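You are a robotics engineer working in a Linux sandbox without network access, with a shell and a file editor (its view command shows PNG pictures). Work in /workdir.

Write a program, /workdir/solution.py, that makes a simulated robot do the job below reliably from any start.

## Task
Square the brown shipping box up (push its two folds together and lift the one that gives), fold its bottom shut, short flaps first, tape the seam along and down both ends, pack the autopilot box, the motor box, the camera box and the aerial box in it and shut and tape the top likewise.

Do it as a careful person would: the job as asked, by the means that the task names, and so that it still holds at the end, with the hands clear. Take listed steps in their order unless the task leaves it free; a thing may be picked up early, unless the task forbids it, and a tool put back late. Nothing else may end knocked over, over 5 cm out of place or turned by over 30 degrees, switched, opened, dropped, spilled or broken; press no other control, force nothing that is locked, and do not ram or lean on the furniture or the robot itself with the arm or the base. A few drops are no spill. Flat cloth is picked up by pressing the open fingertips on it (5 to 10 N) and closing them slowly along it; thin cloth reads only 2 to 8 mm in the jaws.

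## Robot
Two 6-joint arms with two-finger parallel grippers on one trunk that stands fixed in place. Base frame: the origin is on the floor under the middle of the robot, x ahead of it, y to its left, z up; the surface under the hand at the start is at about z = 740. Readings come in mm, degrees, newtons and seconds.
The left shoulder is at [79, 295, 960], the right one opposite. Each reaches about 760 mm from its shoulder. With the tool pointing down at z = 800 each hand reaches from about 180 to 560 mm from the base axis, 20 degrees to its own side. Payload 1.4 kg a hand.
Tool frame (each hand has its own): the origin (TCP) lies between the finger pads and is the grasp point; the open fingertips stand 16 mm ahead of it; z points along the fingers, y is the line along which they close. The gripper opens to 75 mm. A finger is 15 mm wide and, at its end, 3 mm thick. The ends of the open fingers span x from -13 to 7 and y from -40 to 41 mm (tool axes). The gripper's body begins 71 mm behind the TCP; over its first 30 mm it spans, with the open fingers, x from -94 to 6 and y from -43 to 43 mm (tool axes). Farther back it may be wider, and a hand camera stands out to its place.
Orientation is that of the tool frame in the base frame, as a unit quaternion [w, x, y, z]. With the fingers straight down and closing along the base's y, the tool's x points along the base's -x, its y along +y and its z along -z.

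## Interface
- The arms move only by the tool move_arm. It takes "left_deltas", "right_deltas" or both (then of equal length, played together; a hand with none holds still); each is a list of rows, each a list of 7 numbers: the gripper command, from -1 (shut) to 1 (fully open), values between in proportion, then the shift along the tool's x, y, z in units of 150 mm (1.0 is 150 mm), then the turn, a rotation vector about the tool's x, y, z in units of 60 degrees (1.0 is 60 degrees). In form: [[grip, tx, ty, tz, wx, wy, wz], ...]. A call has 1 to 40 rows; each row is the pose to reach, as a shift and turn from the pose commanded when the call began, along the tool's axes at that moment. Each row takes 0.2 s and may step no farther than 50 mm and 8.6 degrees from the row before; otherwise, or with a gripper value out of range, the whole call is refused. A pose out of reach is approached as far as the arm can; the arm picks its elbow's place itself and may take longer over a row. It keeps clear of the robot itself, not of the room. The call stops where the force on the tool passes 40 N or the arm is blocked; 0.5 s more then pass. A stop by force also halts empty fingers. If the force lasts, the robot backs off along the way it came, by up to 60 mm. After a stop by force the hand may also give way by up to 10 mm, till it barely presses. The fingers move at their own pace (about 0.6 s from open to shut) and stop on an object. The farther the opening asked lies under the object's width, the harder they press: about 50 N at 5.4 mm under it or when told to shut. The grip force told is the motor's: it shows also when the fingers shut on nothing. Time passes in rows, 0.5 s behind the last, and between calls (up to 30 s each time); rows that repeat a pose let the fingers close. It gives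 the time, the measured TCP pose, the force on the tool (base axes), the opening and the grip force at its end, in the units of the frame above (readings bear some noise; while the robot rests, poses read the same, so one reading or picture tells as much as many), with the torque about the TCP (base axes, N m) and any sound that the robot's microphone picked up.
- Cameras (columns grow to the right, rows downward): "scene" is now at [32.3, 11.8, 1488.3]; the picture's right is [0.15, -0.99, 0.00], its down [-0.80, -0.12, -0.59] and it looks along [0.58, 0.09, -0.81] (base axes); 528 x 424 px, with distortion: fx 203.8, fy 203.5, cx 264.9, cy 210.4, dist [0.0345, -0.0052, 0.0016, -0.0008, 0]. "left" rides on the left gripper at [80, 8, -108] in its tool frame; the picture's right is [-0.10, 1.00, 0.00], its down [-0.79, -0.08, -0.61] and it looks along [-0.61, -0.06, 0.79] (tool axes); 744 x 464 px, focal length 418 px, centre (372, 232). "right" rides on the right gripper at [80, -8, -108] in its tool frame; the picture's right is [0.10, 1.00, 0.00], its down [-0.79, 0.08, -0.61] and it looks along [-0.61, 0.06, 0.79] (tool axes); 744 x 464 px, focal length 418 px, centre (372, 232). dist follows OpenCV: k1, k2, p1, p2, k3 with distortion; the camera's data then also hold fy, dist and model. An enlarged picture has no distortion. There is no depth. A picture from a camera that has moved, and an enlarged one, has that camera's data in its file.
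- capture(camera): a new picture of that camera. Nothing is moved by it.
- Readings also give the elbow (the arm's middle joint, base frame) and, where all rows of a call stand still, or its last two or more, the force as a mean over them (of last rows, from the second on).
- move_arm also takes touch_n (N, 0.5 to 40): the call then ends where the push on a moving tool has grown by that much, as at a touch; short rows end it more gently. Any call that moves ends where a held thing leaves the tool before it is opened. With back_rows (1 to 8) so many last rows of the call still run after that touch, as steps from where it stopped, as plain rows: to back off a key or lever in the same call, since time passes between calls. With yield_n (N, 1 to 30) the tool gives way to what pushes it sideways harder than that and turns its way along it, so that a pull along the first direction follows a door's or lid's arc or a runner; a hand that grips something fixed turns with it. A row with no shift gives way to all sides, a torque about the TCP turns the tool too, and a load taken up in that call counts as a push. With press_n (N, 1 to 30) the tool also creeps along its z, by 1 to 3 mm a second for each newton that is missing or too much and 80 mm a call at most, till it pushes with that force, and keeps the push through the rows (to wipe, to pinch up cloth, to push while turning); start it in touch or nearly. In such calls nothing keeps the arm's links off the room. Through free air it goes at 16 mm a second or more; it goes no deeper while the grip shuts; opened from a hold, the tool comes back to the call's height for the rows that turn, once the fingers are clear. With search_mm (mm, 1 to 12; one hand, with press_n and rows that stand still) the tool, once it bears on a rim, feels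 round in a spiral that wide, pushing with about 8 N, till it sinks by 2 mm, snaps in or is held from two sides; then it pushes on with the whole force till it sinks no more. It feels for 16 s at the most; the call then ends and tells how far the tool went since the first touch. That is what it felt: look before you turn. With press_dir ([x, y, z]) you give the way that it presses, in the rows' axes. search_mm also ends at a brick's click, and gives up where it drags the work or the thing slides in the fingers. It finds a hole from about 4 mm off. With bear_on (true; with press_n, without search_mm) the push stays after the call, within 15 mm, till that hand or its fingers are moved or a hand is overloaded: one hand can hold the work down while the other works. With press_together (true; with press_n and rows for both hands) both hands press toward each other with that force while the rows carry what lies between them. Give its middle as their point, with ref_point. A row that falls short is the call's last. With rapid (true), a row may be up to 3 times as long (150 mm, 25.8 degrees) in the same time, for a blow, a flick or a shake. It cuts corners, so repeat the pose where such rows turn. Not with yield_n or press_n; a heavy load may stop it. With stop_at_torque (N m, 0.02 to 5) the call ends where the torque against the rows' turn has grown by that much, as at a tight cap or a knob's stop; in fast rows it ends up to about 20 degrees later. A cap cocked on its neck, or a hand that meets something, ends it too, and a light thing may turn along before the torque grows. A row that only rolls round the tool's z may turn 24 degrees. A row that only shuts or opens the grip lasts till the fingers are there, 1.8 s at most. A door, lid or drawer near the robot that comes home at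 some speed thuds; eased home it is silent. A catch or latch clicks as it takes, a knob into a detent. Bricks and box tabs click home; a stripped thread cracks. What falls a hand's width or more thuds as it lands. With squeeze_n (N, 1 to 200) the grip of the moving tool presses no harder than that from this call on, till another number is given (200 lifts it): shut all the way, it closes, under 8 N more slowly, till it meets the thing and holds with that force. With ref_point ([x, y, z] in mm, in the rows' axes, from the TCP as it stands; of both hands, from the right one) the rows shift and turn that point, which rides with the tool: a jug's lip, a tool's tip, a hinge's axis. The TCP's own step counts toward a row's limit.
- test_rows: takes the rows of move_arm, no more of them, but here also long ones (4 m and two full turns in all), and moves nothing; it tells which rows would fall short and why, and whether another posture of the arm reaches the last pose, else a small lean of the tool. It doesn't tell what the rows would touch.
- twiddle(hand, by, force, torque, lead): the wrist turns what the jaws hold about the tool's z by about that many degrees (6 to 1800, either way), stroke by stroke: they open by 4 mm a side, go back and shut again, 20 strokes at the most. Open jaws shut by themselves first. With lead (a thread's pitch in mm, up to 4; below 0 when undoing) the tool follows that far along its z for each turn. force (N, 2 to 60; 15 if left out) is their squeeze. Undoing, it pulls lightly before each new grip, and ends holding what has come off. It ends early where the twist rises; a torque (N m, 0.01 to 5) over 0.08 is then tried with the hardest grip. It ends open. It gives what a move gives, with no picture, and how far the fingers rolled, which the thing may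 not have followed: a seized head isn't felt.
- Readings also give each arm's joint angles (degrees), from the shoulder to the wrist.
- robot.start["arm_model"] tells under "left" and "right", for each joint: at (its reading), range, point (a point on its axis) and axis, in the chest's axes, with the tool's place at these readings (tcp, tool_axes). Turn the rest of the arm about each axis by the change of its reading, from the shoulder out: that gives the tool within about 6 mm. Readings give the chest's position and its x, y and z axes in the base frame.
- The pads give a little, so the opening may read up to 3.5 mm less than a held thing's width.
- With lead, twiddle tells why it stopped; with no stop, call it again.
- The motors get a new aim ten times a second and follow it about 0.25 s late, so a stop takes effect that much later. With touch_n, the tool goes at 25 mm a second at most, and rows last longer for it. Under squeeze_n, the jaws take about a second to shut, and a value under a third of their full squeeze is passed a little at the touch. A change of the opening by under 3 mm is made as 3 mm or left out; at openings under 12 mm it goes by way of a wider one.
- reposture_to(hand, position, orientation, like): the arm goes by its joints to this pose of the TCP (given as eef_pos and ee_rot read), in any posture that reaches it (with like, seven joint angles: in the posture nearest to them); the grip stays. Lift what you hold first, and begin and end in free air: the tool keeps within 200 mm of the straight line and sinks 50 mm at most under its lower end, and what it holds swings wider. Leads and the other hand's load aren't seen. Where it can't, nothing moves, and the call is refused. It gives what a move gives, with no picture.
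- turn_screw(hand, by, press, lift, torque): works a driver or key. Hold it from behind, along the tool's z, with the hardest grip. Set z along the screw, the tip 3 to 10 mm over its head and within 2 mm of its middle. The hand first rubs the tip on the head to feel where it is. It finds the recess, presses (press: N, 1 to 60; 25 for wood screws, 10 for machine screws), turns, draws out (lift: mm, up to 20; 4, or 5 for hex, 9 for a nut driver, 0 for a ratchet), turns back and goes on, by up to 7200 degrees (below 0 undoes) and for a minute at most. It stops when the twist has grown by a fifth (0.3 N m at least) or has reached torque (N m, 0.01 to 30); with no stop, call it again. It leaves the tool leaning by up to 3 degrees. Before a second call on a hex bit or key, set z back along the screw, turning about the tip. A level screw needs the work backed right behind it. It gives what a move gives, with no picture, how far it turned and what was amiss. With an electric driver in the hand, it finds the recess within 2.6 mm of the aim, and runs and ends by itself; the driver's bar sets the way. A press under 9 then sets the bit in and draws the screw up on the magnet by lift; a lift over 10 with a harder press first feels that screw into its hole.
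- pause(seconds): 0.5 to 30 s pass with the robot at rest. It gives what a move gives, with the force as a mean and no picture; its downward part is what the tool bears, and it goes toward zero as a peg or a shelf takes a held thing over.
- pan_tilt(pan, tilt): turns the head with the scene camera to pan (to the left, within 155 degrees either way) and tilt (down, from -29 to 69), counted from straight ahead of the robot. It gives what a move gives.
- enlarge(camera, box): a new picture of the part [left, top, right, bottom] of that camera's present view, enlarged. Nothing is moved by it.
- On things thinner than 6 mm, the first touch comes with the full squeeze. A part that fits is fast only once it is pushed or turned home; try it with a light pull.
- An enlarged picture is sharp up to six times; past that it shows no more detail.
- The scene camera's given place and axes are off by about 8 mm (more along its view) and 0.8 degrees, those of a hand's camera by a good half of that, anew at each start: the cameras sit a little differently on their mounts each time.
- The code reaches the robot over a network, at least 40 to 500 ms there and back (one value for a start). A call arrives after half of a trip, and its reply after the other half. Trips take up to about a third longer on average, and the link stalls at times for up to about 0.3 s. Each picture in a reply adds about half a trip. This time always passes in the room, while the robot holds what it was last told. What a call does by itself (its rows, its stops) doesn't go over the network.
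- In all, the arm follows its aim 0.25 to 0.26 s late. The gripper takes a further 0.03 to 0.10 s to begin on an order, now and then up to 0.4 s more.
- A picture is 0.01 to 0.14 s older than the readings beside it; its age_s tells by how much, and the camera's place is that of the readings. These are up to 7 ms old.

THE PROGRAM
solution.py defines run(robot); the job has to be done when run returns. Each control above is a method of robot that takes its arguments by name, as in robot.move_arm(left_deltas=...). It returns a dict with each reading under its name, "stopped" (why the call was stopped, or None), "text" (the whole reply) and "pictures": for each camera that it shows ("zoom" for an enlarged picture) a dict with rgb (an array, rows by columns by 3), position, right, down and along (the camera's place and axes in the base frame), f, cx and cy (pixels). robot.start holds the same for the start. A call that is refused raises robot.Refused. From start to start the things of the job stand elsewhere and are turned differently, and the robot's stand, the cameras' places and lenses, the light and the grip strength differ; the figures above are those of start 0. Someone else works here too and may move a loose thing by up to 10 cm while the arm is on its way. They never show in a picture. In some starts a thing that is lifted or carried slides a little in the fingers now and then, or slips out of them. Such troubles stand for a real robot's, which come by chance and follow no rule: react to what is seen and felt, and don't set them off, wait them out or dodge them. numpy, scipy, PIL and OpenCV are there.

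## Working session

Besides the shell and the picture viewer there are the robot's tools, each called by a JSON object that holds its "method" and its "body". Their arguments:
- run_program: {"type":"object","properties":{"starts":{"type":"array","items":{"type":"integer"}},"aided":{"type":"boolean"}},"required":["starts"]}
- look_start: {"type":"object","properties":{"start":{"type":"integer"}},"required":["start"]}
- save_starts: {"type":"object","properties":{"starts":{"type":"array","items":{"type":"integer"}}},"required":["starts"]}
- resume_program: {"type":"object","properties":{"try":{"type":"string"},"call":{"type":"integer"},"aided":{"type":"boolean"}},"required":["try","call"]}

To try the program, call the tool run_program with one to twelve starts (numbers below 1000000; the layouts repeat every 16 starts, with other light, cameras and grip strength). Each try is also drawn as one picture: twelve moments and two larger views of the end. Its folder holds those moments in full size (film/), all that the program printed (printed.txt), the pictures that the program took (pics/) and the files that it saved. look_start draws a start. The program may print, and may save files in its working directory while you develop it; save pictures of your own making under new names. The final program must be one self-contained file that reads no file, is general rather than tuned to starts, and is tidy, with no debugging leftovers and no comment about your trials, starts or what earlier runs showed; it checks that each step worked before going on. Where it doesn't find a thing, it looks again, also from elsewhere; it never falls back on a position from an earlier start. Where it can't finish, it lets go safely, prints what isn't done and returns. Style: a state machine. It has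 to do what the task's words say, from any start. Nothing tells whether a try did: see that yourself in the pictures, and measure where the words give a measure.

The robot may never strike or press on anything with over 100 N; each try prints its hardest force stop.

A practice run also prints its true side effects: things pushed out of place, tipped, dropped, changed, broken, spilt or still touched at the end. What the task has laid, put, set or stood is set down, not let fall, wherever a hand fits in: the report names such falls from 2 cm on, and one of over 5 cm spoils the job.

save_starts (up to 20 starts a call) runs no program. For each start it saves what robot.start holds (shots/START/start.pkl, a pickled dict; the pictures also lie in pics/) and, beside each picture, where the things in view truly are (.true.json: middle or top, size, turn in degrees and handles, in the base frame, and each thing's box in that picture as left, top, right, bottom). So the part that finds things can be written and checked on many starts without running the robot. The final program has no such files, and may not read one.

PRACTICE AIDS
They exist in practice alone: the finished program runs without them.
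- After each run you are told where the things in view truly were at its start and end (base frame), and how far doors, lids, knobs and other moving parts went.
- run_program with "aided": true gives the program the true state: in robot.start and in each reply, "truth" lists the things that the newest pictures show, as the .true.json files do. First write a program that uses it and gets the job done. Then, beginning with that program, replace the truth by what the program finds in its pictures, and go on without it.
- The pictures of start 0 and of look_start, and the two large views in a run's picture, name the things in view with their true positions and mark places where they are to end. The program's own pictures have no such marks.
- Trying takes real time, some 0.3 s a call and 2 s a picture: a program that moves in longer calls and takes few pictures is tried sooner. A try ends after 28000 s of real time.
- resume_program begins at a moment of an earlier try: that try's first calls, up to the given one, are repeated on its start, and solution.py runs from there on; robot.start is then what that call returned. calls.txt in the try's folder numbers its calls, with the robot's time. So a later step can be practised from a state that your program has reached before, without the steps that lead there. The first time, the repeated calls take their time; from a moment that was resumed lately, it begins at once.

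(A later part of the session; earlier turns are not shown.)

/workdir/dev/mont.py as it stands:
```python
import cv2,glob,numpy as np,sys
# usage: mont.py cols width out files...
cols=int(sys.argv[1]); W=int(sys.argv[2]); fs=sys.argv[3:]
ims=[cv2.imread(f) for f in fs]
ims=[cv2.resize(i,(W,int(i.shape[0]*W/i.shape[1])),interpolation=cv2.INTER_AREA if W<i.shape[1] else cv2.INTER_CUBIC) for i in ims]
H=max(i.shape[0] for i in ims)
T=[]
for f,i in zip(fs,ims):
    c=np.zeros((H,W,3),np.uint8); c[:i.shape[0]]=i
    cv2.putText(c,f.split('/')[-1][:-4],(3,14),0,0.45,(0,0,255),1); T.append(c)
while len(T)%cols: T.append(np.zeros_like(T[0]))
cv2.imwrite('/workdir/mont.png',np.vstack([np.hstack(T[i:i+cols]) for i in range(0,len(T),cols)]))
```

```bash
cd /workdir; ls dev; ls runs | tail -20
```

```text
base.py
cam.py
dbg.py
dbg_old.py
e1.py
e10.py
e11.py
e12.py
e13.py
e14.py
e15.py
e16.py
e17.py
e18.py
e2.py
e3.py
e4.py
e5.py
e6.py
e7.py
e8.py
e9.py
fake.py
k1.py
k2.py
k3.py
k4.py
k5.py
kin0.py
kp.py
last.sh
lg.sh
mk.sh
mont.py
rig.py
rig_old.py
sk.py
t1.py
030_start3
031_start3
032_start3
033_start3
034_start3
035_start3
036_start3
037_start3
038_start3
038_start8
039_start3
040_start3
041_start3
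042_start3
043_start3
044_start3
045_start3
046_start3
047_start3
048_start3
```

```bash
cd /workdir; cat dev/base.py dev/rig.py dev/dbg.py dev/sk.py dev/mk.sh dev/lg.sh dev/last.sh
```

```text
import numpy as np
import cv2
from scipy.spatial.transform import Rotation as Rot

SIDE = {'left': 1.0, 'right': -1.0}
LIMITS = np.array([[-148, 173], [-88, 118], [2, 175], [-88, 88], [2, 178], [-118, 118]], float)
UP = np.array([0.0, 0.0, 1.0])


def unit(v):
    v = np.asarray(v, float)
    return v / np.linalg.norm(v)


def turn(axis, deg):
    return Rot.from_rotvec(unit(axis) * np.radians(deg)).as_matrix()


def rz(deg):
    return turn(UP, deg)


def ry(deg):
    return turn((0, 1, 0), deg)


def rx(deg):
    return turn((1, 0, 0), deg)


def frame(z, x):
    z = unit(z)
    x = unit(np.asarray(x, float) - z * np.dot(x, z))
    return np.column_stack([x, np.cross(z, x), z])


def quat_to_mat(q):
    return Rot.from_quat([q[1], q[2], q[3], q[0]]).as_matrix()


def mat_to_quat(m):
    x, y, z, w = Rot.from_matrix(m).as_quat()
    return [float(w), float(x), float(y), float(z)]


TOOL0 = np.array([[0, 0, 1.0], [0, 1, 0], [-1, 0, 0]])


def fk(hand, q):
    s = SIDE[hand]
    R = rz(-s * q[0])
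    sh = np.array([60, 300 * s, 960.0]) + R @ [20, 0, 0]
    R = R @ ry(q[1])
    el = sh + R @ [0, 0, 264]
    R = R @ ry(q[2] - 90)
    w4 = el + R @ [245, 0, 60]
    R = R @ ry(q[3])
    w5 = w4 + R @ [74, 0, 0]
    R = R @ rz(s * (q[4] - 90)) @ rx(-s * q[5]) @ TOOL0
    return w5 + R @ [44, 0, 166.3], R, (sh, el, w4, w5)


def ik(hand, p, R):
    s = SIDE[hand]
    w = np.asarray(p, float) - R @ [44, 0, 166.3] - [60, 300 * s, 960]
    phi = np.degrees(np.arctan2(w[1], w[0]))
    L = rz(-phi) @ R @ TOOL0.T
    psi = np.degrees(np.arcsin(np.clip(L[1, 0], -1, 1)))
    th = np.degrees(np.arctan2(-L[2, 0], L[0, 0]))
    if th < -120:
        th += 360
    M = rz(-psi) @ ry(-th) @ L
    roll = np.degrees(np.arctan2(M[2, 1], M[1, 1]))
    r = np.hypot(w[0], w[1]) - 20 - 74 * np.cos(np.radians(th))
    z = w[2] + 74 * np.sin(np.radians(th))
    a, b, d = 264.0, np.hypot(245, 60), np.hypot(r, z)
    over = max(0.0, d - (a + b - 0.01))
    d = min(max(d, 15.0), a + b - 0.01)
    bend = 180 - np.degrees(np.arccos((a * a + b * b - d * d) / (2 * a * b)))
    q2 = np.degrees(np.arctan2(r, z)) - np.degrees(np.arccos((a * a + d * d - b * b) / (2 * a * d)))
    q3 = bend + np.degrees(np.arctan2(60, 245))
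    q = np.array([-s * phi, q2, q3, th - q2 - q3 + 90, 90 + s * psi, -s * roll])
    margin = min(np.min(np.minimum(q - LIMITS[:, 0], LIMITS[:, 1] - q)), bend - 10 - over)
    return q, margin


def jacobian(hand, q):
    p, R, _ = fk(hand, q)
    J = np.zeros((6, 6))
    for j in range(6):
        p1, R1, _ = fk(hand, q + 0.01 * np.eye(6)[j])
        J[:3, j] = (p1 - p) / 1000 / np.radians(0.01)
        J[3:, j] = Rot.from_matrix(R1 @ R.T).as_rotvec() / np.radians(0.01)
    return J


STIFFNESS = np.array([80, 80, 80, 10, 10, 10.0])
TIP = np.array([0, 0, 16.0])


def loaded(hand, p, R, *loads):
    """The pose to command so that the tool rests at (p, R) while pushing with each (force, point of the tool)."""
    q = ik(hand, p, R)[0]
    wrench = sum((np.r_[f, np.cross(R @ at / 1000, f)] for f, at in loads), np.zeros(6))
    return fk(hand, q + np.degrees(jacobian(hand, q).T @ wrench / STIFFNESS))[:2]




FRICTION = np.array([0.23, 0.55, 0.38, 0.28, 0.32, 0.28])
NO_PUSH = np.zeros(6)


class Trouble(Exception):
    pass


class Aim:
    """A pose of a hand, its opening, and the push that it gives there at a point of the tool."""

    def __init__(self, p=None, R=None, grip=None, push=(0, 0, 0), at=TIP):
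        self.p, self.R, self.grip = p, R, grip
        self.push, self.at = np.array(push, float), np.array(at, float)

    def after(self, last):
        p, R, grip = (b if a is None else a for a, b in zip((self.p, self.R, self.grip), (last.p, last.R, last.grip)))
        return Aim(np.array(p, float), R, grip, self.push, self.at)

    def wrench(self):
        return np.r_[self.push, np.cross(self.R @ self.at / 1000, self.push)]


def tip_aim(tip, R, grip=-1, push=(0, 0, 0), at=TIP):
    return Aim(np.asarray(tip, float) - R @ at, R, grip, push, at)


class Hand:
    def __init__(self, name):
        self.name, self.side = name, SIDE[name]
        self.weight, self.weight_at = 0.0, np.zeros(3)
        self.lead, self.bias = np.zeros(6), np.zeros(6)

    def read(self, reply):
        n = self.name
        self.q = np.delete(np.array(reply[n + '_joint angles'], float), 2)
        self.pos = np.array(reply[n + '_eef_pos'], float)
        self.rot = quat_to_mat(reply[n + '_ee_rot'])
        self.force = np.array(reply[n + '_contact_force'], float)
        self.width = float(reply[n + '_grip_width'])
        self.tip = self.pos + self.rot @ TIP

    def rest_at(self, p, R, grip):
        self.sent = (np.array(p, float), R)
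        self.aim = Aim(self.sent[0], R, grip)
        self.lead, self.bias = np.zeros(6), np.zeros(6)

    def error(self):
        return self.pos + self.rot @ self.aim.at - self.aim.p - self.aim.R @ self.aim.at

    def command(self, q, R, wrench):
        """The pose to ask for so that the soft joints come to rest at q while giving this wrench."""
        carried = np.r_[UP, np.cross(R @ self.weight_at / 1000, UP)] * self.weight
        give = np.degrees(jacobian(self.name, q).T @ (wrench + carried) / STIFFNESS)
        return q + give + self.lead + self.bias


def near_stand(hand, q):
    """Whether the camera or the wrist would come too near the plate that carries the arms."""
    p, R, joints = fk(hand, q)
    parts = [(p + R @ [80, 8 * SIDE[hand], -108], 32), (joints[2], 42), (joints[3], 42)]
    return any(np.hypot(max(c[0] - 165, 0), max(c[2] - 835, 0)) < r for c, r in parts)


def way(hand, start, end, swing):
    """The pose at each fraction of a leg: on a straight line, or with the joints turning evenly."""
    if swing:
        q0, q1 = ik(hand, start.p, start.R)[0], ik(hand, end.p, end.R)[0]
        return lambda s: fk(hand, q0 + (q1 - q0) * s)[:2]
    w = Rot.from_matrix(start.R.T @ end.R).as_rotvec()
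    a, b = start.p + start.R @ end.at, end.p + end.R @ end.at

    def pose(s):
        R = start.R @ Rot.from_rotvec(w * s).as_matrix()
        return a + (b - a) * s - R @ end.at, R
    return pose


def rows_needed(poses, step):
    """How many rows a list of evenly spaced poses takes."""
    pace = max(max(np.linalg.norm(b[0] - a[0]) / step, np.degrees(Rot.from_matrix(a[1].T @ b[1]).magnitude()) / 7.0)
               for a, b in zip(poses, poses[1:]))
    return int(np.ceil((len(poses) - 1) * pace))


class Rig:
    def __init__(self, robot):
        self.robot = robot
        self.L, self.R = self.hands = Hand('left'), Hand('right')
        self.note(robot.start)
        for h in self.hands:
            h.rest_at(h.pos, h.rot, h.width / 37.5 - 1 if h.width < 70 else 1.0)

    def note(self, reply):
        self.reply = reply
        for h in self.hands:
            h.read(reply)
        return reply

    def go(self, *legs, step=38.0, **options):
        """Plays legs, each of which maps hands to aims and may give 'rows' (its least length), 'step' and 'swing'."""
        used = [h for h in self.hands if any(h in leg for leg in legs)]
        now = {h: h.aim for h in used}
        plan = {h: [] for h in used}
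        for leg in legs:
            to = {h: leg[h].after(now[h]) if h in leg else now[h] for h in used}
            ways = {h: way(h.name, now[h], to[h], leg.get('swing')) for h in used}
            n = max([leg.get('rows', 1)] + [int(np.linalg.norm(to[h].push - now[h].push) / 4 + 0.99) for h in used] +
                    [rows_needed([w(s) for s in np.linspace(0, 1, 9)], leg.get('step', step)) for w in ways.values()])
            for h in used:
                for s in np.arange(1, n + 1) / n:
                    p, R = ways[h](s)
                    q, margin = ik(h.name, p, R)
                    if margin < 0 or near_stand(h.name, q):
                        raise Trouble('the %s hand cannot reach %s %s' % (h.name, np.round(p), np.round(q)))
                    plan[h].append((q, R, now[h].wrench() * (1 - s) + to[h].wrench() * s, to[h].grip, bool(leg.get('swing')) and h in leg))
            now = to
        rows = {h: self.commands(h, plan[h]) for h in used}
        for h in used:
            h.aim = now[h]
        return self.send(rows, options)

    @staticmethod
    def commands(h, plan):
        rows, last = [], ik(h.name, h.aim.p, h.aim.R)[0]
        for q, R, wrench, grip, fade in plan:
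            h.lead, last = np.clip(h.lead + q - last, -FRICTION, FRICTION), q
            h.bias = h.bias * (0.6 if fade else 1.0)
            asked = np.clip(h.command(q, R, wrench), LIMITS[:, 0] + 0.3, LIMITS[:, 1] - 0.3)
            asked[2] = max(asked[2], 20.0)
            rows.append(fk(h.name, asked)[:2] + (grip,))
        return rows

    def send(self, rows, options):
        """Sends rows, parting those that step too far. After a stop the hands aim where they are."""
        last = {h: h.sent for h in rows}
        fine = {h: [] for h in rows}
        for i in range(len(next(iter(rows.values())))):
            n = max(1, max(rows_needed([last[h], rows[h][i]], 44.0) for h in rows))
            for h in rows:
                part = way(h.name, Aim(*last[h]), Aim(*rows[h][i][:2], at=np.zeros(3)), False)
                fine[h] += [part(k / n) + rows[h][i][2:] for k in range(1, n + 1)]
                last[h] = rows[h][i][:2]
        for i in range(0, len(next(iter(fine.values()))), 40):
            args = {}
            for h in rows:
                p0, R0 = h.sent
                args[h.name + '_deltas'] = [[float(g), *(R0.T @ (p - p0) / 150).tolist(), *(np.degrees(Rot.from_matrix(R0.T @ R).as_rotvec()) / 60).tolist()]
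                                            for p, R, g in fine[h][i:i + 40]]
            stopped = self.note(self.robot.move_arm(**args, **options))['stopped']
            for h in rows:
                h.sent = fine[h][i:i + 40][-1][:2]
                if stopped:
                    h.rest_at(h.pos, h.rot, fine[h][i][2])
            if stopped:
                return stopped
        return None

    def correct(self, *hands, gain=0.8, most=6.0):
        """Adds what each hand still lacks of its aim to its command, up to a push of about `most` newtons."""
        for h in hands:
            bias = h.bias + gain * (ik(h.name, h.aim.p, h.aim.R)[0] - ik(h.name, h.pos, h.rot)[0])
            cap = most * np.array([0.3, 0.3, 0.3, 1.2, 1.0, 0.6])
            h.bias = bias / max(1.0, np.max(np.abs(bias) / cap))

    def settle(self, *hands, within=1.5, tries=3, most=6.0):
        for _ in range(tries):
            off = [h for h in hands if np.linalg.norm(h.error()) > within]
            if off:
                self.correct(*off, most=most)
                self.go({**{h: h.aim for h in off}, 'rows': 2})


import json
np.set_printoptions(precision=1, suppress=True, linewidth=170)
_LOG = open('log.txt', 'w')


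def log(*a):
    print(*a, file=_LOG, flush=True)


HEARD = []


def show(rig, tag='', hands='LR'):
    s = '%s t=%.0f' % (tag, rig.reply['clock'])
    for k, h in zip('LR', rig.hands):
        if k in hands:
            s += ' | %s %s e%s b%s F%s w%.0f' % (k, np.round(h.pos + h.rot @ h.aim.at), np.round(h.error()), np.round(h.bias), np.round(h.force), h.width)
    if rig.reply['stopped']:
        s += ' STOP ' + str(rig.reply['stopped'])[:400]
    import re
    if HEARD: s += ' HEARD ' + ';'.join(HEARD); HEARD.clear()
    log(re.sub(r'-0\b(?!\.\d)', '0', re.sub(r' +', ' ', s.replace('. ', ' ').replace('.]', ']'))).replace('[ ', '['))


def truth(reply, full=False):
    T = {t['name'].replace('brown shipping box', 'B').replace(' flap', '').replace(' bottom', '_b').replace(' top', '_t'): t for t in reply.get('truth', [])}
    s = '   '
    for n, t in sorted(T.items()):
        if 'now' in t:
            if abs(t['now']) > 0.5:
                s += '%s=%.1f ' % (n[2:], t['now'])
        elif n == 'B' or (n == 'B inside' and 'B' not in T) or full:
            s += '%s%s y%s t%s; ' % (n, t.get('centre', t.get('top')), t.get('yaw'), t.get('tilt'))
    log(s)
    return T


def look_pose(target, frm, hand='left'):
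    a = unit(np.array(target,float)-frm); r = unit(np.cross(a, UP)); d = np.cross(a, r); k = SIDE[hand]
    C = np.column_stack([unit([-.1*k,1,0]), unit([-.79,-.08*k,-.61]), unit([-.61,-.06*k,.79])])
    u,_,vt = np.linalg.svd(C); C = u@vt
    best = None
    for roll in range(-90,91,10):
        R = turn(a,roll)@np.column_stack([-r,-d,a])@C.T; p = np.array(frm,float)-R@[80,8*k,-108]
        m = min(ik(hand,p,R)[1],15)-abs(roll)*.05-1000*((p+R@TIP)[2]<770)
        if best is None or m>best[0]: best=(m,p,R)
    if best[0]<0: print('LOOK', best[0], ik(hand,*best[1:])[0])
    return best[1:]


def zoom(robot, cam, P, half, pic=None):
    c = (pic or robot.capture(camera=cam))['pictures'][cam]
    d = np.array(P,float)-c['position']; z = d@c['along']
    u, v, r = c['cx']+c['f']*(d@c['right'])/z, c['cy']+c['f']*(d@c['down'])/z, c['f']*half/z
    H, W = c['rgb'].shape[:2]; rv = r*H/W
    u = np.clip(u, r, W-r); v = np.clip(v, rv, H-rv)
    return robot.enlarge(camera=cam, box=[int(max(0,u-r)), int(max(0,v-rv)), int(min(W,u+r)), int(min(H,v+rv))])


import pickle, base64, zlib
_ST = open('state.txt', 'w')


def plain(h):
    a = getattr(h, 'done', h.aim)
    return dict(aim=[np.array(v).tolist() for v in (a.p, a.R, a.grip, a.push, a.at)], weight=h.weight, **{k: np.array(v).tolist() for k, v in zip(('lead', 'bias'), getattr(h, 'done2', (h.lead, h.bias)))}, weight_at=np.array(h.weight_at).tolist())


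class Counted:
    """Counts the calls and notes the commanded state before each, for resume_program."""
    def __init__(self, robot):
        self._r, self.n, self.rig, self.extra = robot, (RESUME or {}).get('call', 0), None, None
        self.start, self.Refused = robot.start, robot.Refused

    def dump(self):
        if self.rig:
            d = dict(call=self.n, hands=[(h.sent[0].tolist(), h.sent[1].tolist(), h.aim.grip) for h in self.rig.hands], full=[plain(h) for h in self.rig.hands], extra=self.extra)
            print(self.n, base64.b64encode(zlib.compress(pickle.dumps(d))).decode(), file=_ST, flush=True)

    def __getattr__(self, name):
        def call(**k):
            self.dump()
            out = getattr(self._r, name)(**k)
            self.n += 1
            HEARD.extend(l[7:] for l in out.get('text', '').splitlines() if l.startswith('heard'))
            return out
        return call


def begin(robot):
    robot = Counted(robot)
    rig = robot.rig = Rig(robot)
    if RESUME:
        for h, (p, R, g) in zip(rig.hands, RESUME['hands']):
            h.rest_at(np.array(p), np.array(R), g)
        for h, d in zip(rig.hands, RESUME.get('full', [])):
            a = d['aim']; h.aim = Aim(np.array(a[0]), np.array(a[1]), a[2], a[3], a[4]); h.weight = d['weight']
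            for k in ('lead', 'bias', 'weight_at'): setattr(h, k, np.array(d[k]))
    go = rig.go
    def noted(*a, **k):
        for h in rig.hands: h.done, h.done2 = h.aim, (h.lead, h.bias)
        out = go(*a, **k)
        for h in rig.hands: h.done, h.done2 = h.aim, (h.lead, h.bias)
        return out
    rig.go = noted
    return robot, rig

DOWN = frame([0,0,-1],[-1,0,0])
ROLLER=np.array([142,-51,0.])
def gun_grasp(t,flip): return frame([np.sin(np.radians(t)),0,-np.cos(np.radians(t))],[-flip,0,0])
def crease(th): return np.interp(th,[0,22,60,95,160],[50,140,230,270,330])
def flap_aim(h,hinge,inward,th,r,f,lean,tilt=0,off=3,roll=0):
    t=np.radians(th); w=inward*np.sin(t)+UP*np.cos(t); n=inward*np.cos(t)-UP*np.sin(t)
    side=np.cross(UP,inward)
    R=turn(inward,h.side*tilt)@turn(side,-lean)@frame(-UP,-inward)@rz(roll)
    return tip_aim(hinge+w*r-n*off,R,-1,n*f)
#!/bin/bash
# mk.sh FILE [TRY CALL]
cd /workdir
if [ -n "$2" ]; then b=$(grep "^$3 " runs/$2/state.txt | tail -1 | cut -d' ' -f2); [ -z "$b" ] && echo NO STATE
  echo "import pickle,base64,zlib; RESUME=pickle.loads(zlib.decompress(base64.b64decode('$b'))); RESUME['call']=$3" > /tmp/res.py
else echo "RESUME=None" > /tmp/res.py; fi
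cat dev/base.py dev/rig.py /tmp/res.py dev/dbg.py $1 > solution.py; python3 -m py_compile solution.py
#!/bin/bash
cd /workdir; d=$(ls -d runs/* | sort | tail -1); cat $d/log.txt
#!/bin/bash
# montage of the last run's pictures: last.sh cols width [from] [to] [filter]
cd /workdir; d=$(ls -d runs/* | sort | tail -1)
python3 dev/mont.py $1 $2 $(ls $d/pics/*.png | grep -v '/000_' | grep "${5:-png}" | sed -n "${3:-1},${4:-100}p")
```

```bash
cd /workdir; cat dev/e18.py; echo ------; cat dev/e14.py; echo -----; cat dev/e12.py
```

```text
def run(robot):
    robot, rig = begin(robot); L, R = rig.hands
    def pic(tag):
        show(rig,tag,'R'); T=robot.enlarge(camera='scene', box=[190, 140, 310, 236]); g_=[t for t in T['truth'] if 'gun' in t['name']]
        if g_: log('    ',B.T@(np.array(g_[0]['centre'])-c), g_[0]['yaw'], g_[0]['tilt'], 'read', B.T@(R.pos+R.rot@g.T@[45,17,0]-c), 'roller', B.T@(R.pos+R.rot@rol-c))
    def st(tag): show(rig,tag,'R'); log('      roller', B.T@(R.pos+R.rot@rol-c))
    c=np.array([451,-50,918.5]); B=rz(-30); u=B[:,0]
    pt=np.array([-45,-17,0.]); g=gun_grasp(17,-1); rol=g.T@(ROLLER-pt)
    def gun(x,z,al,F=(0,0,0)): return {R:tip_aim(c+B@[x+10,-1,z+np.interp(al,[30,65],[4,-4])],B@ry(al)@rx(90)@g,-1,B@np.array(F,float),rol)}
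    def pin(x,v,z,f): return {L:tip_aim(c+B@[x,v,z],B@rx(-35)@ry(-30)@DOWN,-1,-UP*f)}
    rig.go(gun(145,-50,85)); rig.settle(R); pic('beside')
    rig.go({**gun(124,-50,85),'step':8},{**gun(124,-50,85,[-3,0,0]),'rows':3}); st('press')
    for z in (-35,-20,-5): rig.go({**gun(124,z,85,[-3,0,0]),'step':8}); st('up')
    rig.go({**gun(121,8,82,[-2,0,-1]),'step':4},{**gun(112,12,78,[0,0,-3]),'step':4}); st('corner')
    rig.go({**gun(40,12,70,[0,0,-3]),'step':8}); pic('top')
    rig.go({L:Aim(L.aim.p+B@[-12,0,0]),'rows':4},{L:Aim(L.aim.p+B@[-50,0,15])},{L:Aim(L.aim.p+B@[-70,90,35],grip=-1)},pin(-20,70,30,0),pin(-10,58,0,0),pin(-10,58,0,12))
    rig.go({**gun(-40,12,50,[0,0,-3]),'step':8},{**gun(-95,12,30,[0,0,-3]),'step':8}); pic('edge')
    for x in (-103,-111,-119): rig.go({**gun(x,12,25,[0,0,-3]),'step':4}); st(str(x))
    rig.go({**gun(-124,-8,25,[3,0,0]),'step':4}); st('corner')
    for z in (-22,-36,-50): rig.go({**gun(-124,z,25,[3,0,0]),'step':8}); st('wall')
    rig.go(gun(-124,-50,62,[3,0,0])); st('cut')
    rig.go({**gun(-150,-50,62),'step':8},gun(-190,-30,62),gun(-190,100,62),{R:Aim(np.array([380,-330,1100.])),'swing':1}); pic('clear')
    robot.dump()
------
def run(robot):
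    robot, rig = begin(robot); L, R = rig.hands
    def pic(tag):
        show(rig,tag,'L'); T=truth(robot.enlarge(camera='scene', box=[150, 90, 370, 266])); return T
    c=np.array([456,-49,916.5]); B=rz(-31)
    def pinch(s,ph,g,back=0,f=0,r=54):
        F=B@rx(s*ph); Rr=F@ry(-80 if s>0 else -65)@DOWN
        return {L:Aim(c+B@[0,s*75,0]+F@[-97 if s>0 else -92,0,r]-Rr[:,2]*back,Rr,g,push=-UP*f)}
    for s in (-1,1):
        rig.go({**pinch(s,0,.2,60),'swing':1},pinch(s,0,.2)); rig.settle(L); pic('in')
        rig.go({**pinch(s,0,-1),'rows':4},{**pinch(s,0,-1,f=4),'rows':2},*[pinch(s,ph,-1,f=4) for ph in (25,50)]); pic('50')
        rig.go(pinch(s,80,-1,f=4),{L:pinch(s,80,-1,f=4)[L],'rows':20}); pic('75')
        rig.go(pinch(s,45,-1),{**pinch(s,45,-.5),'rows':3},pinch(s,45,-.5,60)); T=pic('off')
        if not hasattr(robot._r,'put'):
            B=rz(T['B']['yaw']); c=np.array(T['B']['centre'][:2]+[916.5])+B@[0,77,0]
    def hold(z,g,f,u=-60):
        return {L:tip_aim(c+B@[u,0,z],B@ry(-40)@DOWN,g,-UP*f)}
    rig.go(hold(90,1,0),hold(50,1,0)); rig.settle(L); pic('over')
    rig.go({**hold(25,1,12),'step':10}); pic('half')
    rig.go({**hold(3,.5,22),'step':10},{**hold(3,.5,22),'rows':5}); pic('down')
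    rig.go({**hold(3,.2,22),'rows':10}); pic('down')
    robot.extra=(c.tolist(),B.tolist()); robot.dump()
-----
def run(robot):
    robot, rig = begin(robot); L, R = rig.hands
    def pic(tag):
        show(rig,tag); T=truth(robot.enlarge(camera='scene', box=[150, 90, 370, 266])); return T
    c=np.array([443.5,-41,913.]); B=rz(7)
    def short(th,r=58,f=None,off=3):
        return {h:flap_aim(h,c+B@[5,h.side*108,0],B@[0,-h.side,0],th,r,crease(th)/r if f is None else f,np.interp(th,[0,90,135,160],[50,33,20,14]),15,off) for h in (L,R)}
    rig.go({h:Aim(h.aim.p+[-20,h.side*60,20],grip=-1) for h in (L,R)},{**short(0,60,0,50),'swing':1},short(0,58,0,15))
    rig.go(*[{**short(th),'step':12} for th in (22,45,68,90,112,135)]); pic('135')
    rig.go({**short(155,55),'step':12}); pic('155')
    rig.go({**short(155,55,10),'rows':3}); pic('155+'); rig.go({L:L.aim,'rows':15}); pic('held')
    rig.go(short(135,f=2),short(90,f=0),short(50,f=0),short(20,90,0)); T=pic('rest')
    rig.go({L:Aim(L.aim.p+[-20,70,30]),R:Aim(R.aim.p+[-20,-70,30])})
    G=rz(4); P=np.array([525,-443,769.])+G@[-45,-17,0]; g=gun_grasp(25,1)
    rig.go({R:Aim(P-G@g[:,2]*90,G@g,.6),'swing':1}); rig.settle(R); rig.go({R:Aim(P),'step':20}); rig.settle(R); show(rig,'at gun','R')
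    rig.go({R:Aim(grip=-1),'rows':4}); R.weight=5.5; R.weight_at=g.T@[55,17,0]
    G=rz(55); P=np.array([460,-480,769.])
    rig.go({R:Aim(R.aim.p+UP*25),'rows':3},{R:Aim(P+UP*25,G@g)},{R:Aim(P),'step':8}); show(rig,'down','R'); R.weight=0
    rig.go({R:Aim(P),'rows':2},{R:Aim(grip=.6),'rows':3},{R:Aim(P+UP*100)},{R:Aim(np.array([380,-330,1020.]),ry(-20)@DOWN,-1),'swing':1})
    T=truth(robot.capture(camera='scene'),True)
    def pinch(c,yaw,up=0,g=-1):
        B=rz(yaw); Rr=B@ry(-40)@DOWN
        return {L:Aim(np.array([*c,972+up])+B@[-30,-77,0],Rr,g)}
    c0=T['B inside']['top'][:2] if not hasattr(robot._r,'put') else (442,-41); y0=T['B inside']['yaw'] if not hasattr(robot._r,'put') else -84; c1=(460,-58)
    rig.go({**pinch(c0,y0,60,.3),'swing':1},pinch(c0,y0,0,.3)); rig.settle(L)
    rig.go({**pinch(c0,y0),'rows':4},pinch((450,-50),-57,3),pinch(c1,-32,3),pinch(c1,-32,0),{**pinch(c1,-32,0,.3),'rows':3},pinch(c1,-32,60,.3)); T=pic('turned')
    c=np.array(T['B inside']['top'][:2]+[916.5]); B=rz(T['B inside']['yaw']); log(T['B inside'])
    def long(th,r=55,f=None,off=3):
        return {h:flap_aim(h,c+B@[-20,h.side*74,0],B@[0,-h.side,0],th,r,1.5*crease(th)/r if f is None else f,50,40 if h is L else 0,off) for h in (L,R)}
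    rig.go({L:Aim(L.aim.p+B@[0,150,20],grip=-1)},{**long(0,70,0,50),'swing':1},long(0,55,0,15)); pic('near')
    for th in (15,30,50,70,90):
        rig.go({**long(th),'step':12}); pic('fold%d'%th); rig.correct(L,R,gain=.4,most=3)
    rig.go({**long(90,f=11),'rows':3}); pic('down')
    robot.extra=(c.tolist(),B.tolist()); robot.dump()
```

{"method": "resume_program", "body": {"try": "045_start3", "call": 131, "aided": true}}

```text
start 3: the program ran to its end; ended at 310 s after 23 calls; force stops 0; side effects: spares carton back bottom is still touched; spares gun is still touched; picture: runs/049_start3/film.png
truly, at the start (base frame, mm): brown shipping box middle [433.0, -64.0, 742.0], turned -90.0 degrees; autopilot box middle [334.0, 151.0, 755.0], turned 113.0 degrees; brown shipping box inside top [389.0, -64.0, 818.0], turned -90.0 degrees; motor box middle [576.0, 230.0, 760.0], turned 79.0 degrees; camera box middle [478.0, 144.0, 757.0], turned 5.0 degrees; aerial box middle [615.0, 132.0, 755.0], turned -86.0 degrees; brown shipping box front bottom flap middle [344.0, -64.0, 742.0], turned to 0.0 degrees (shut 90.0, open 0.0); brown shipping box left bottom flap middle [348.0, -29.0, 748.0], turned to 0.0 degrees (shut 90.0, open 0.0); brown shipping box back bottom flap middle [344.0, -214.0, 751.0], turned to 0.0 degrees (shut 90.0, open 0.0); brown shipping box left wall middle [433.0, -29.0, 748.0], turned to 2.0 degrees (shut 90.0, open 0.0); brown shipping box back wall middle [433.0, -214.0, 751.0], turned to 178.0 degrees (shut 90.0, open 0.0); brown shipping box left top flap middle [518.0, -29.0, 748.0], turned to 0.0 degrees (shut 90.0, open 0.0); brown shipping box front top flap middle [522.0, -64.0, 742.0], turned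 to 0.0 degrees (shut 90.0, open 0.0); brown shipping box back top flap middle [522.0, -214.0, 751.0], turned to 0.0 degrees (shut 90.0, open 0.0)
truly, at the end (base frame, mm): brown shipping box middle [409.0, -118.0, 866.0], turned -30.0 degrees; autopilot box middle [334.0, 151.0, 755.0], turned 113.0 degrees; brown shipping box inside top [448.0, -52.0, 911.0], turned -30.0 degrees; motor box middle [576.0, 230.0, 760.0], turned 79.0 degrees; camera box middle [478.0, 144.0, 757.0], turned 5.0 degrees; aerial box middle [615.0, 132.0, 755.0], turned -86.0 degrees; brown shipping box back bottom flap middle [473.0, -22.0, 917.0], turned to 90.5 degrees (shut 90.0, open 0.0); brown shipping box back wall middle [492.0, 11.0, 866.0], turned to 92.5 degrees (shut 90.0, open 0.0); red tape gun middle [406.0, -356.0, 1069.0], turned -32.0 degrees; brown shipping box left bottom flap middle [386.0, -17.0, 906.0], turned to 101.4 degrees (shut 90.0, open 0.0); brown shipping box front bottom flap middle [429.0, -85.0, 917.0], turned to 90.5 degrees (shut 90.0, open 0.0); brown shipping box right bottom flap middle [515.0, -89.0, 908.0], turned to 97.9 degrees (shut 90.0, open 0.0); brown shipping box left wall middle [354.0, 3.0, 866.0], turned to 87.6 degrees (shut 90.0, open 0.0); brown shipping box back top flap middle [493.0, 12.0, 778.0], turned to -1.4 degrees (shut 90.0, open 0.0); brown shipping box right wall middle [547.0, -110.0, 866.0], turned to 87.6 degrees (shut 90.0, open 0.0); brown shipping box left top flap middle [354.0, 3.0, 781.0], turned to 0.0 degrees (shut 90.0, open 0.0)
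truly, parts that move: brown shipping box front bottom flap turns from 90 (shut) to 0 (open) degrees: 0 at the start, 0 to 90.6 on the way, 90.5 at the end; brown shipping box left bottom flap turns from 90 (shut) to 0 (open) degrees: 0 at the start, 0 to 101.4 on the way, 101.4 at the end; brown shipping box back bottom flap turns from 90 (shut) to 0 (open) degrees: 0 at the start, 0 to 90.5 on the way, 90.5 at the end; brown shipping box left wall turns from 90 (shut) to 0 (open) degrees: 2 at the start, 2 to 87.6 on the way, 87.6 at the end; brown shipping box back wall turns from 90 (shut) to 0 (open) degrees: 178 at the start, 92.4 to 178 on the way, 92.5 at the end; brown shipping box left top flap turns from 90 (shut) to 0 (open) degrees: 0 at the start, 0 to 0 on the way, 0 at the end; brown shipping box front top flap turns from 90 (shut) to 0 (open) degrees: 0 at the start, 0 to 3.3 on the way, 3.3 at the end; brown shipping box back top flap turns from 90 (shut) to 0 (open) degrees: 0 at the start, -1.4 to 0 on the way, -1.4 at the end
```

```bash
cd /workdir; dev/lg.sh; dev/last.sh 3 500 1 14
```

```text
beside t=266 | R [586 -129 865] e[1 0 1] b[0 1 1 1 1 0] F[-2 0 -4] w22
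     [184.1  -6.9  95.5] -25.0 90 read [193.9  -0.7  92.9] roller [156.2  -0.7 -53.2]
press t=268 | R [567 -119 860] e[0 -2 -4] b[0 1 1 1 1 0] F[3 -3 -4] w22
      roller [135.2  -2.1 -58.1]
up t=269 | R [566 -121 871] e[0 -3 -8] b[0 1 1 1 1 0] F[2 -2 -7] w22
      roller [135.4  -4.  -47.4]
up t=270 | R [566 -121 886] e[0 -4 -8] b[0 1 1 1 1 0] F[3 -2 -6] w22
      roller [135.4  -4.4 -32.2]
up t=272 | R [566 -122 900] e[-1 -4 -9] b[0 1 1 1 1 0] F[3 -1 -6] w22
      roller [135.4  -4.8 -18.5]
corner t=274 | R [562 -130 905] e[6 -19 -21] b[0 1 1 1 1 0] F[6 -1 -4] w22
      roller [136.5 -14.1 -13.3]
top t=278 | R [499 -79 926] e[5 -3 0] b[0 1 1 1 1 0] F[4 1 1] w22 HEARD rip
     [ 42.8  -4.2 162.5] -29.0 91 read [ 53.4  -1.7 158.6] roller [56.1 -1.4  7.7]
edge t=291 | R [379 -15 938] e[3 -7 4] b[0 1 1 1 1 0] F[0 -2 0] w22 HEARD snap, rip;snap, rip
     [-188.3   -5.9  129.5] -31.0 93 read [-179.2   -4.   132.7] roller [-79.3  -5.8  19.7]
-103 t=293 | R [373 -12 940] e[3 -8 6] b[0 1 1 1 1 0] F[1 -1 2] w22
      roller [-86.7  -6.5  21.7]
-111 t=295 | R [368 -11 940] e[5 -11 6] b[0 1 1 1 1 0] F[1 -3 0] w22
      roller [-91.1  -7.5  21.8]
-119 t=296 | R [351 2 918] e[-5 -2 -17] b[0 1 1 1 1 0] F[0 0 -3] w22
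      roller [-112.5   -4.8   -0.9]
corner t=298 | R [353 -6 912] e[1 -12 -2] b[0 1 1 1 1 0] F[-1 1 -2] w22
      roller [-107.   -10.9   -6.2]
wall t=299 | R [353 -6 898] e[1 -12 -2] b[0 1 1 1 1 0] F[-1 2 -1] w22
      roller [-107.1  -10.5  -20.1]
wall t=300 | R [353 -5 886] e[1 -11 -1] b[0 1 1 1 1 0] F[-3 -1 -1] w22
      roller [-107.5  -10.4  -32.6]
wall t=301 | R [352 -5 873] e[1 -11 0] b[0 1 1 1 1 0] F[-3 0 -2] w22
      roller [-108.1  -10.2  -45.8]
cut t=303 | R [362 9 872] e[11 3 7] b[0 1 1 1 1 0] F[-3 3 -5] w22 HEARD snap
      roller [-106.5    7.   -46.6]
clear t=310 | R [390 -319 1094] e[1 -1 -1] b[0 0 0 0 0 0] F[0 4 -6] w22
     [ 116.8 -288.2  151.5] -32.0 91 read [ 116.1 -279.   148.4] roller [ 138.9 -278.3   -0.7]
```

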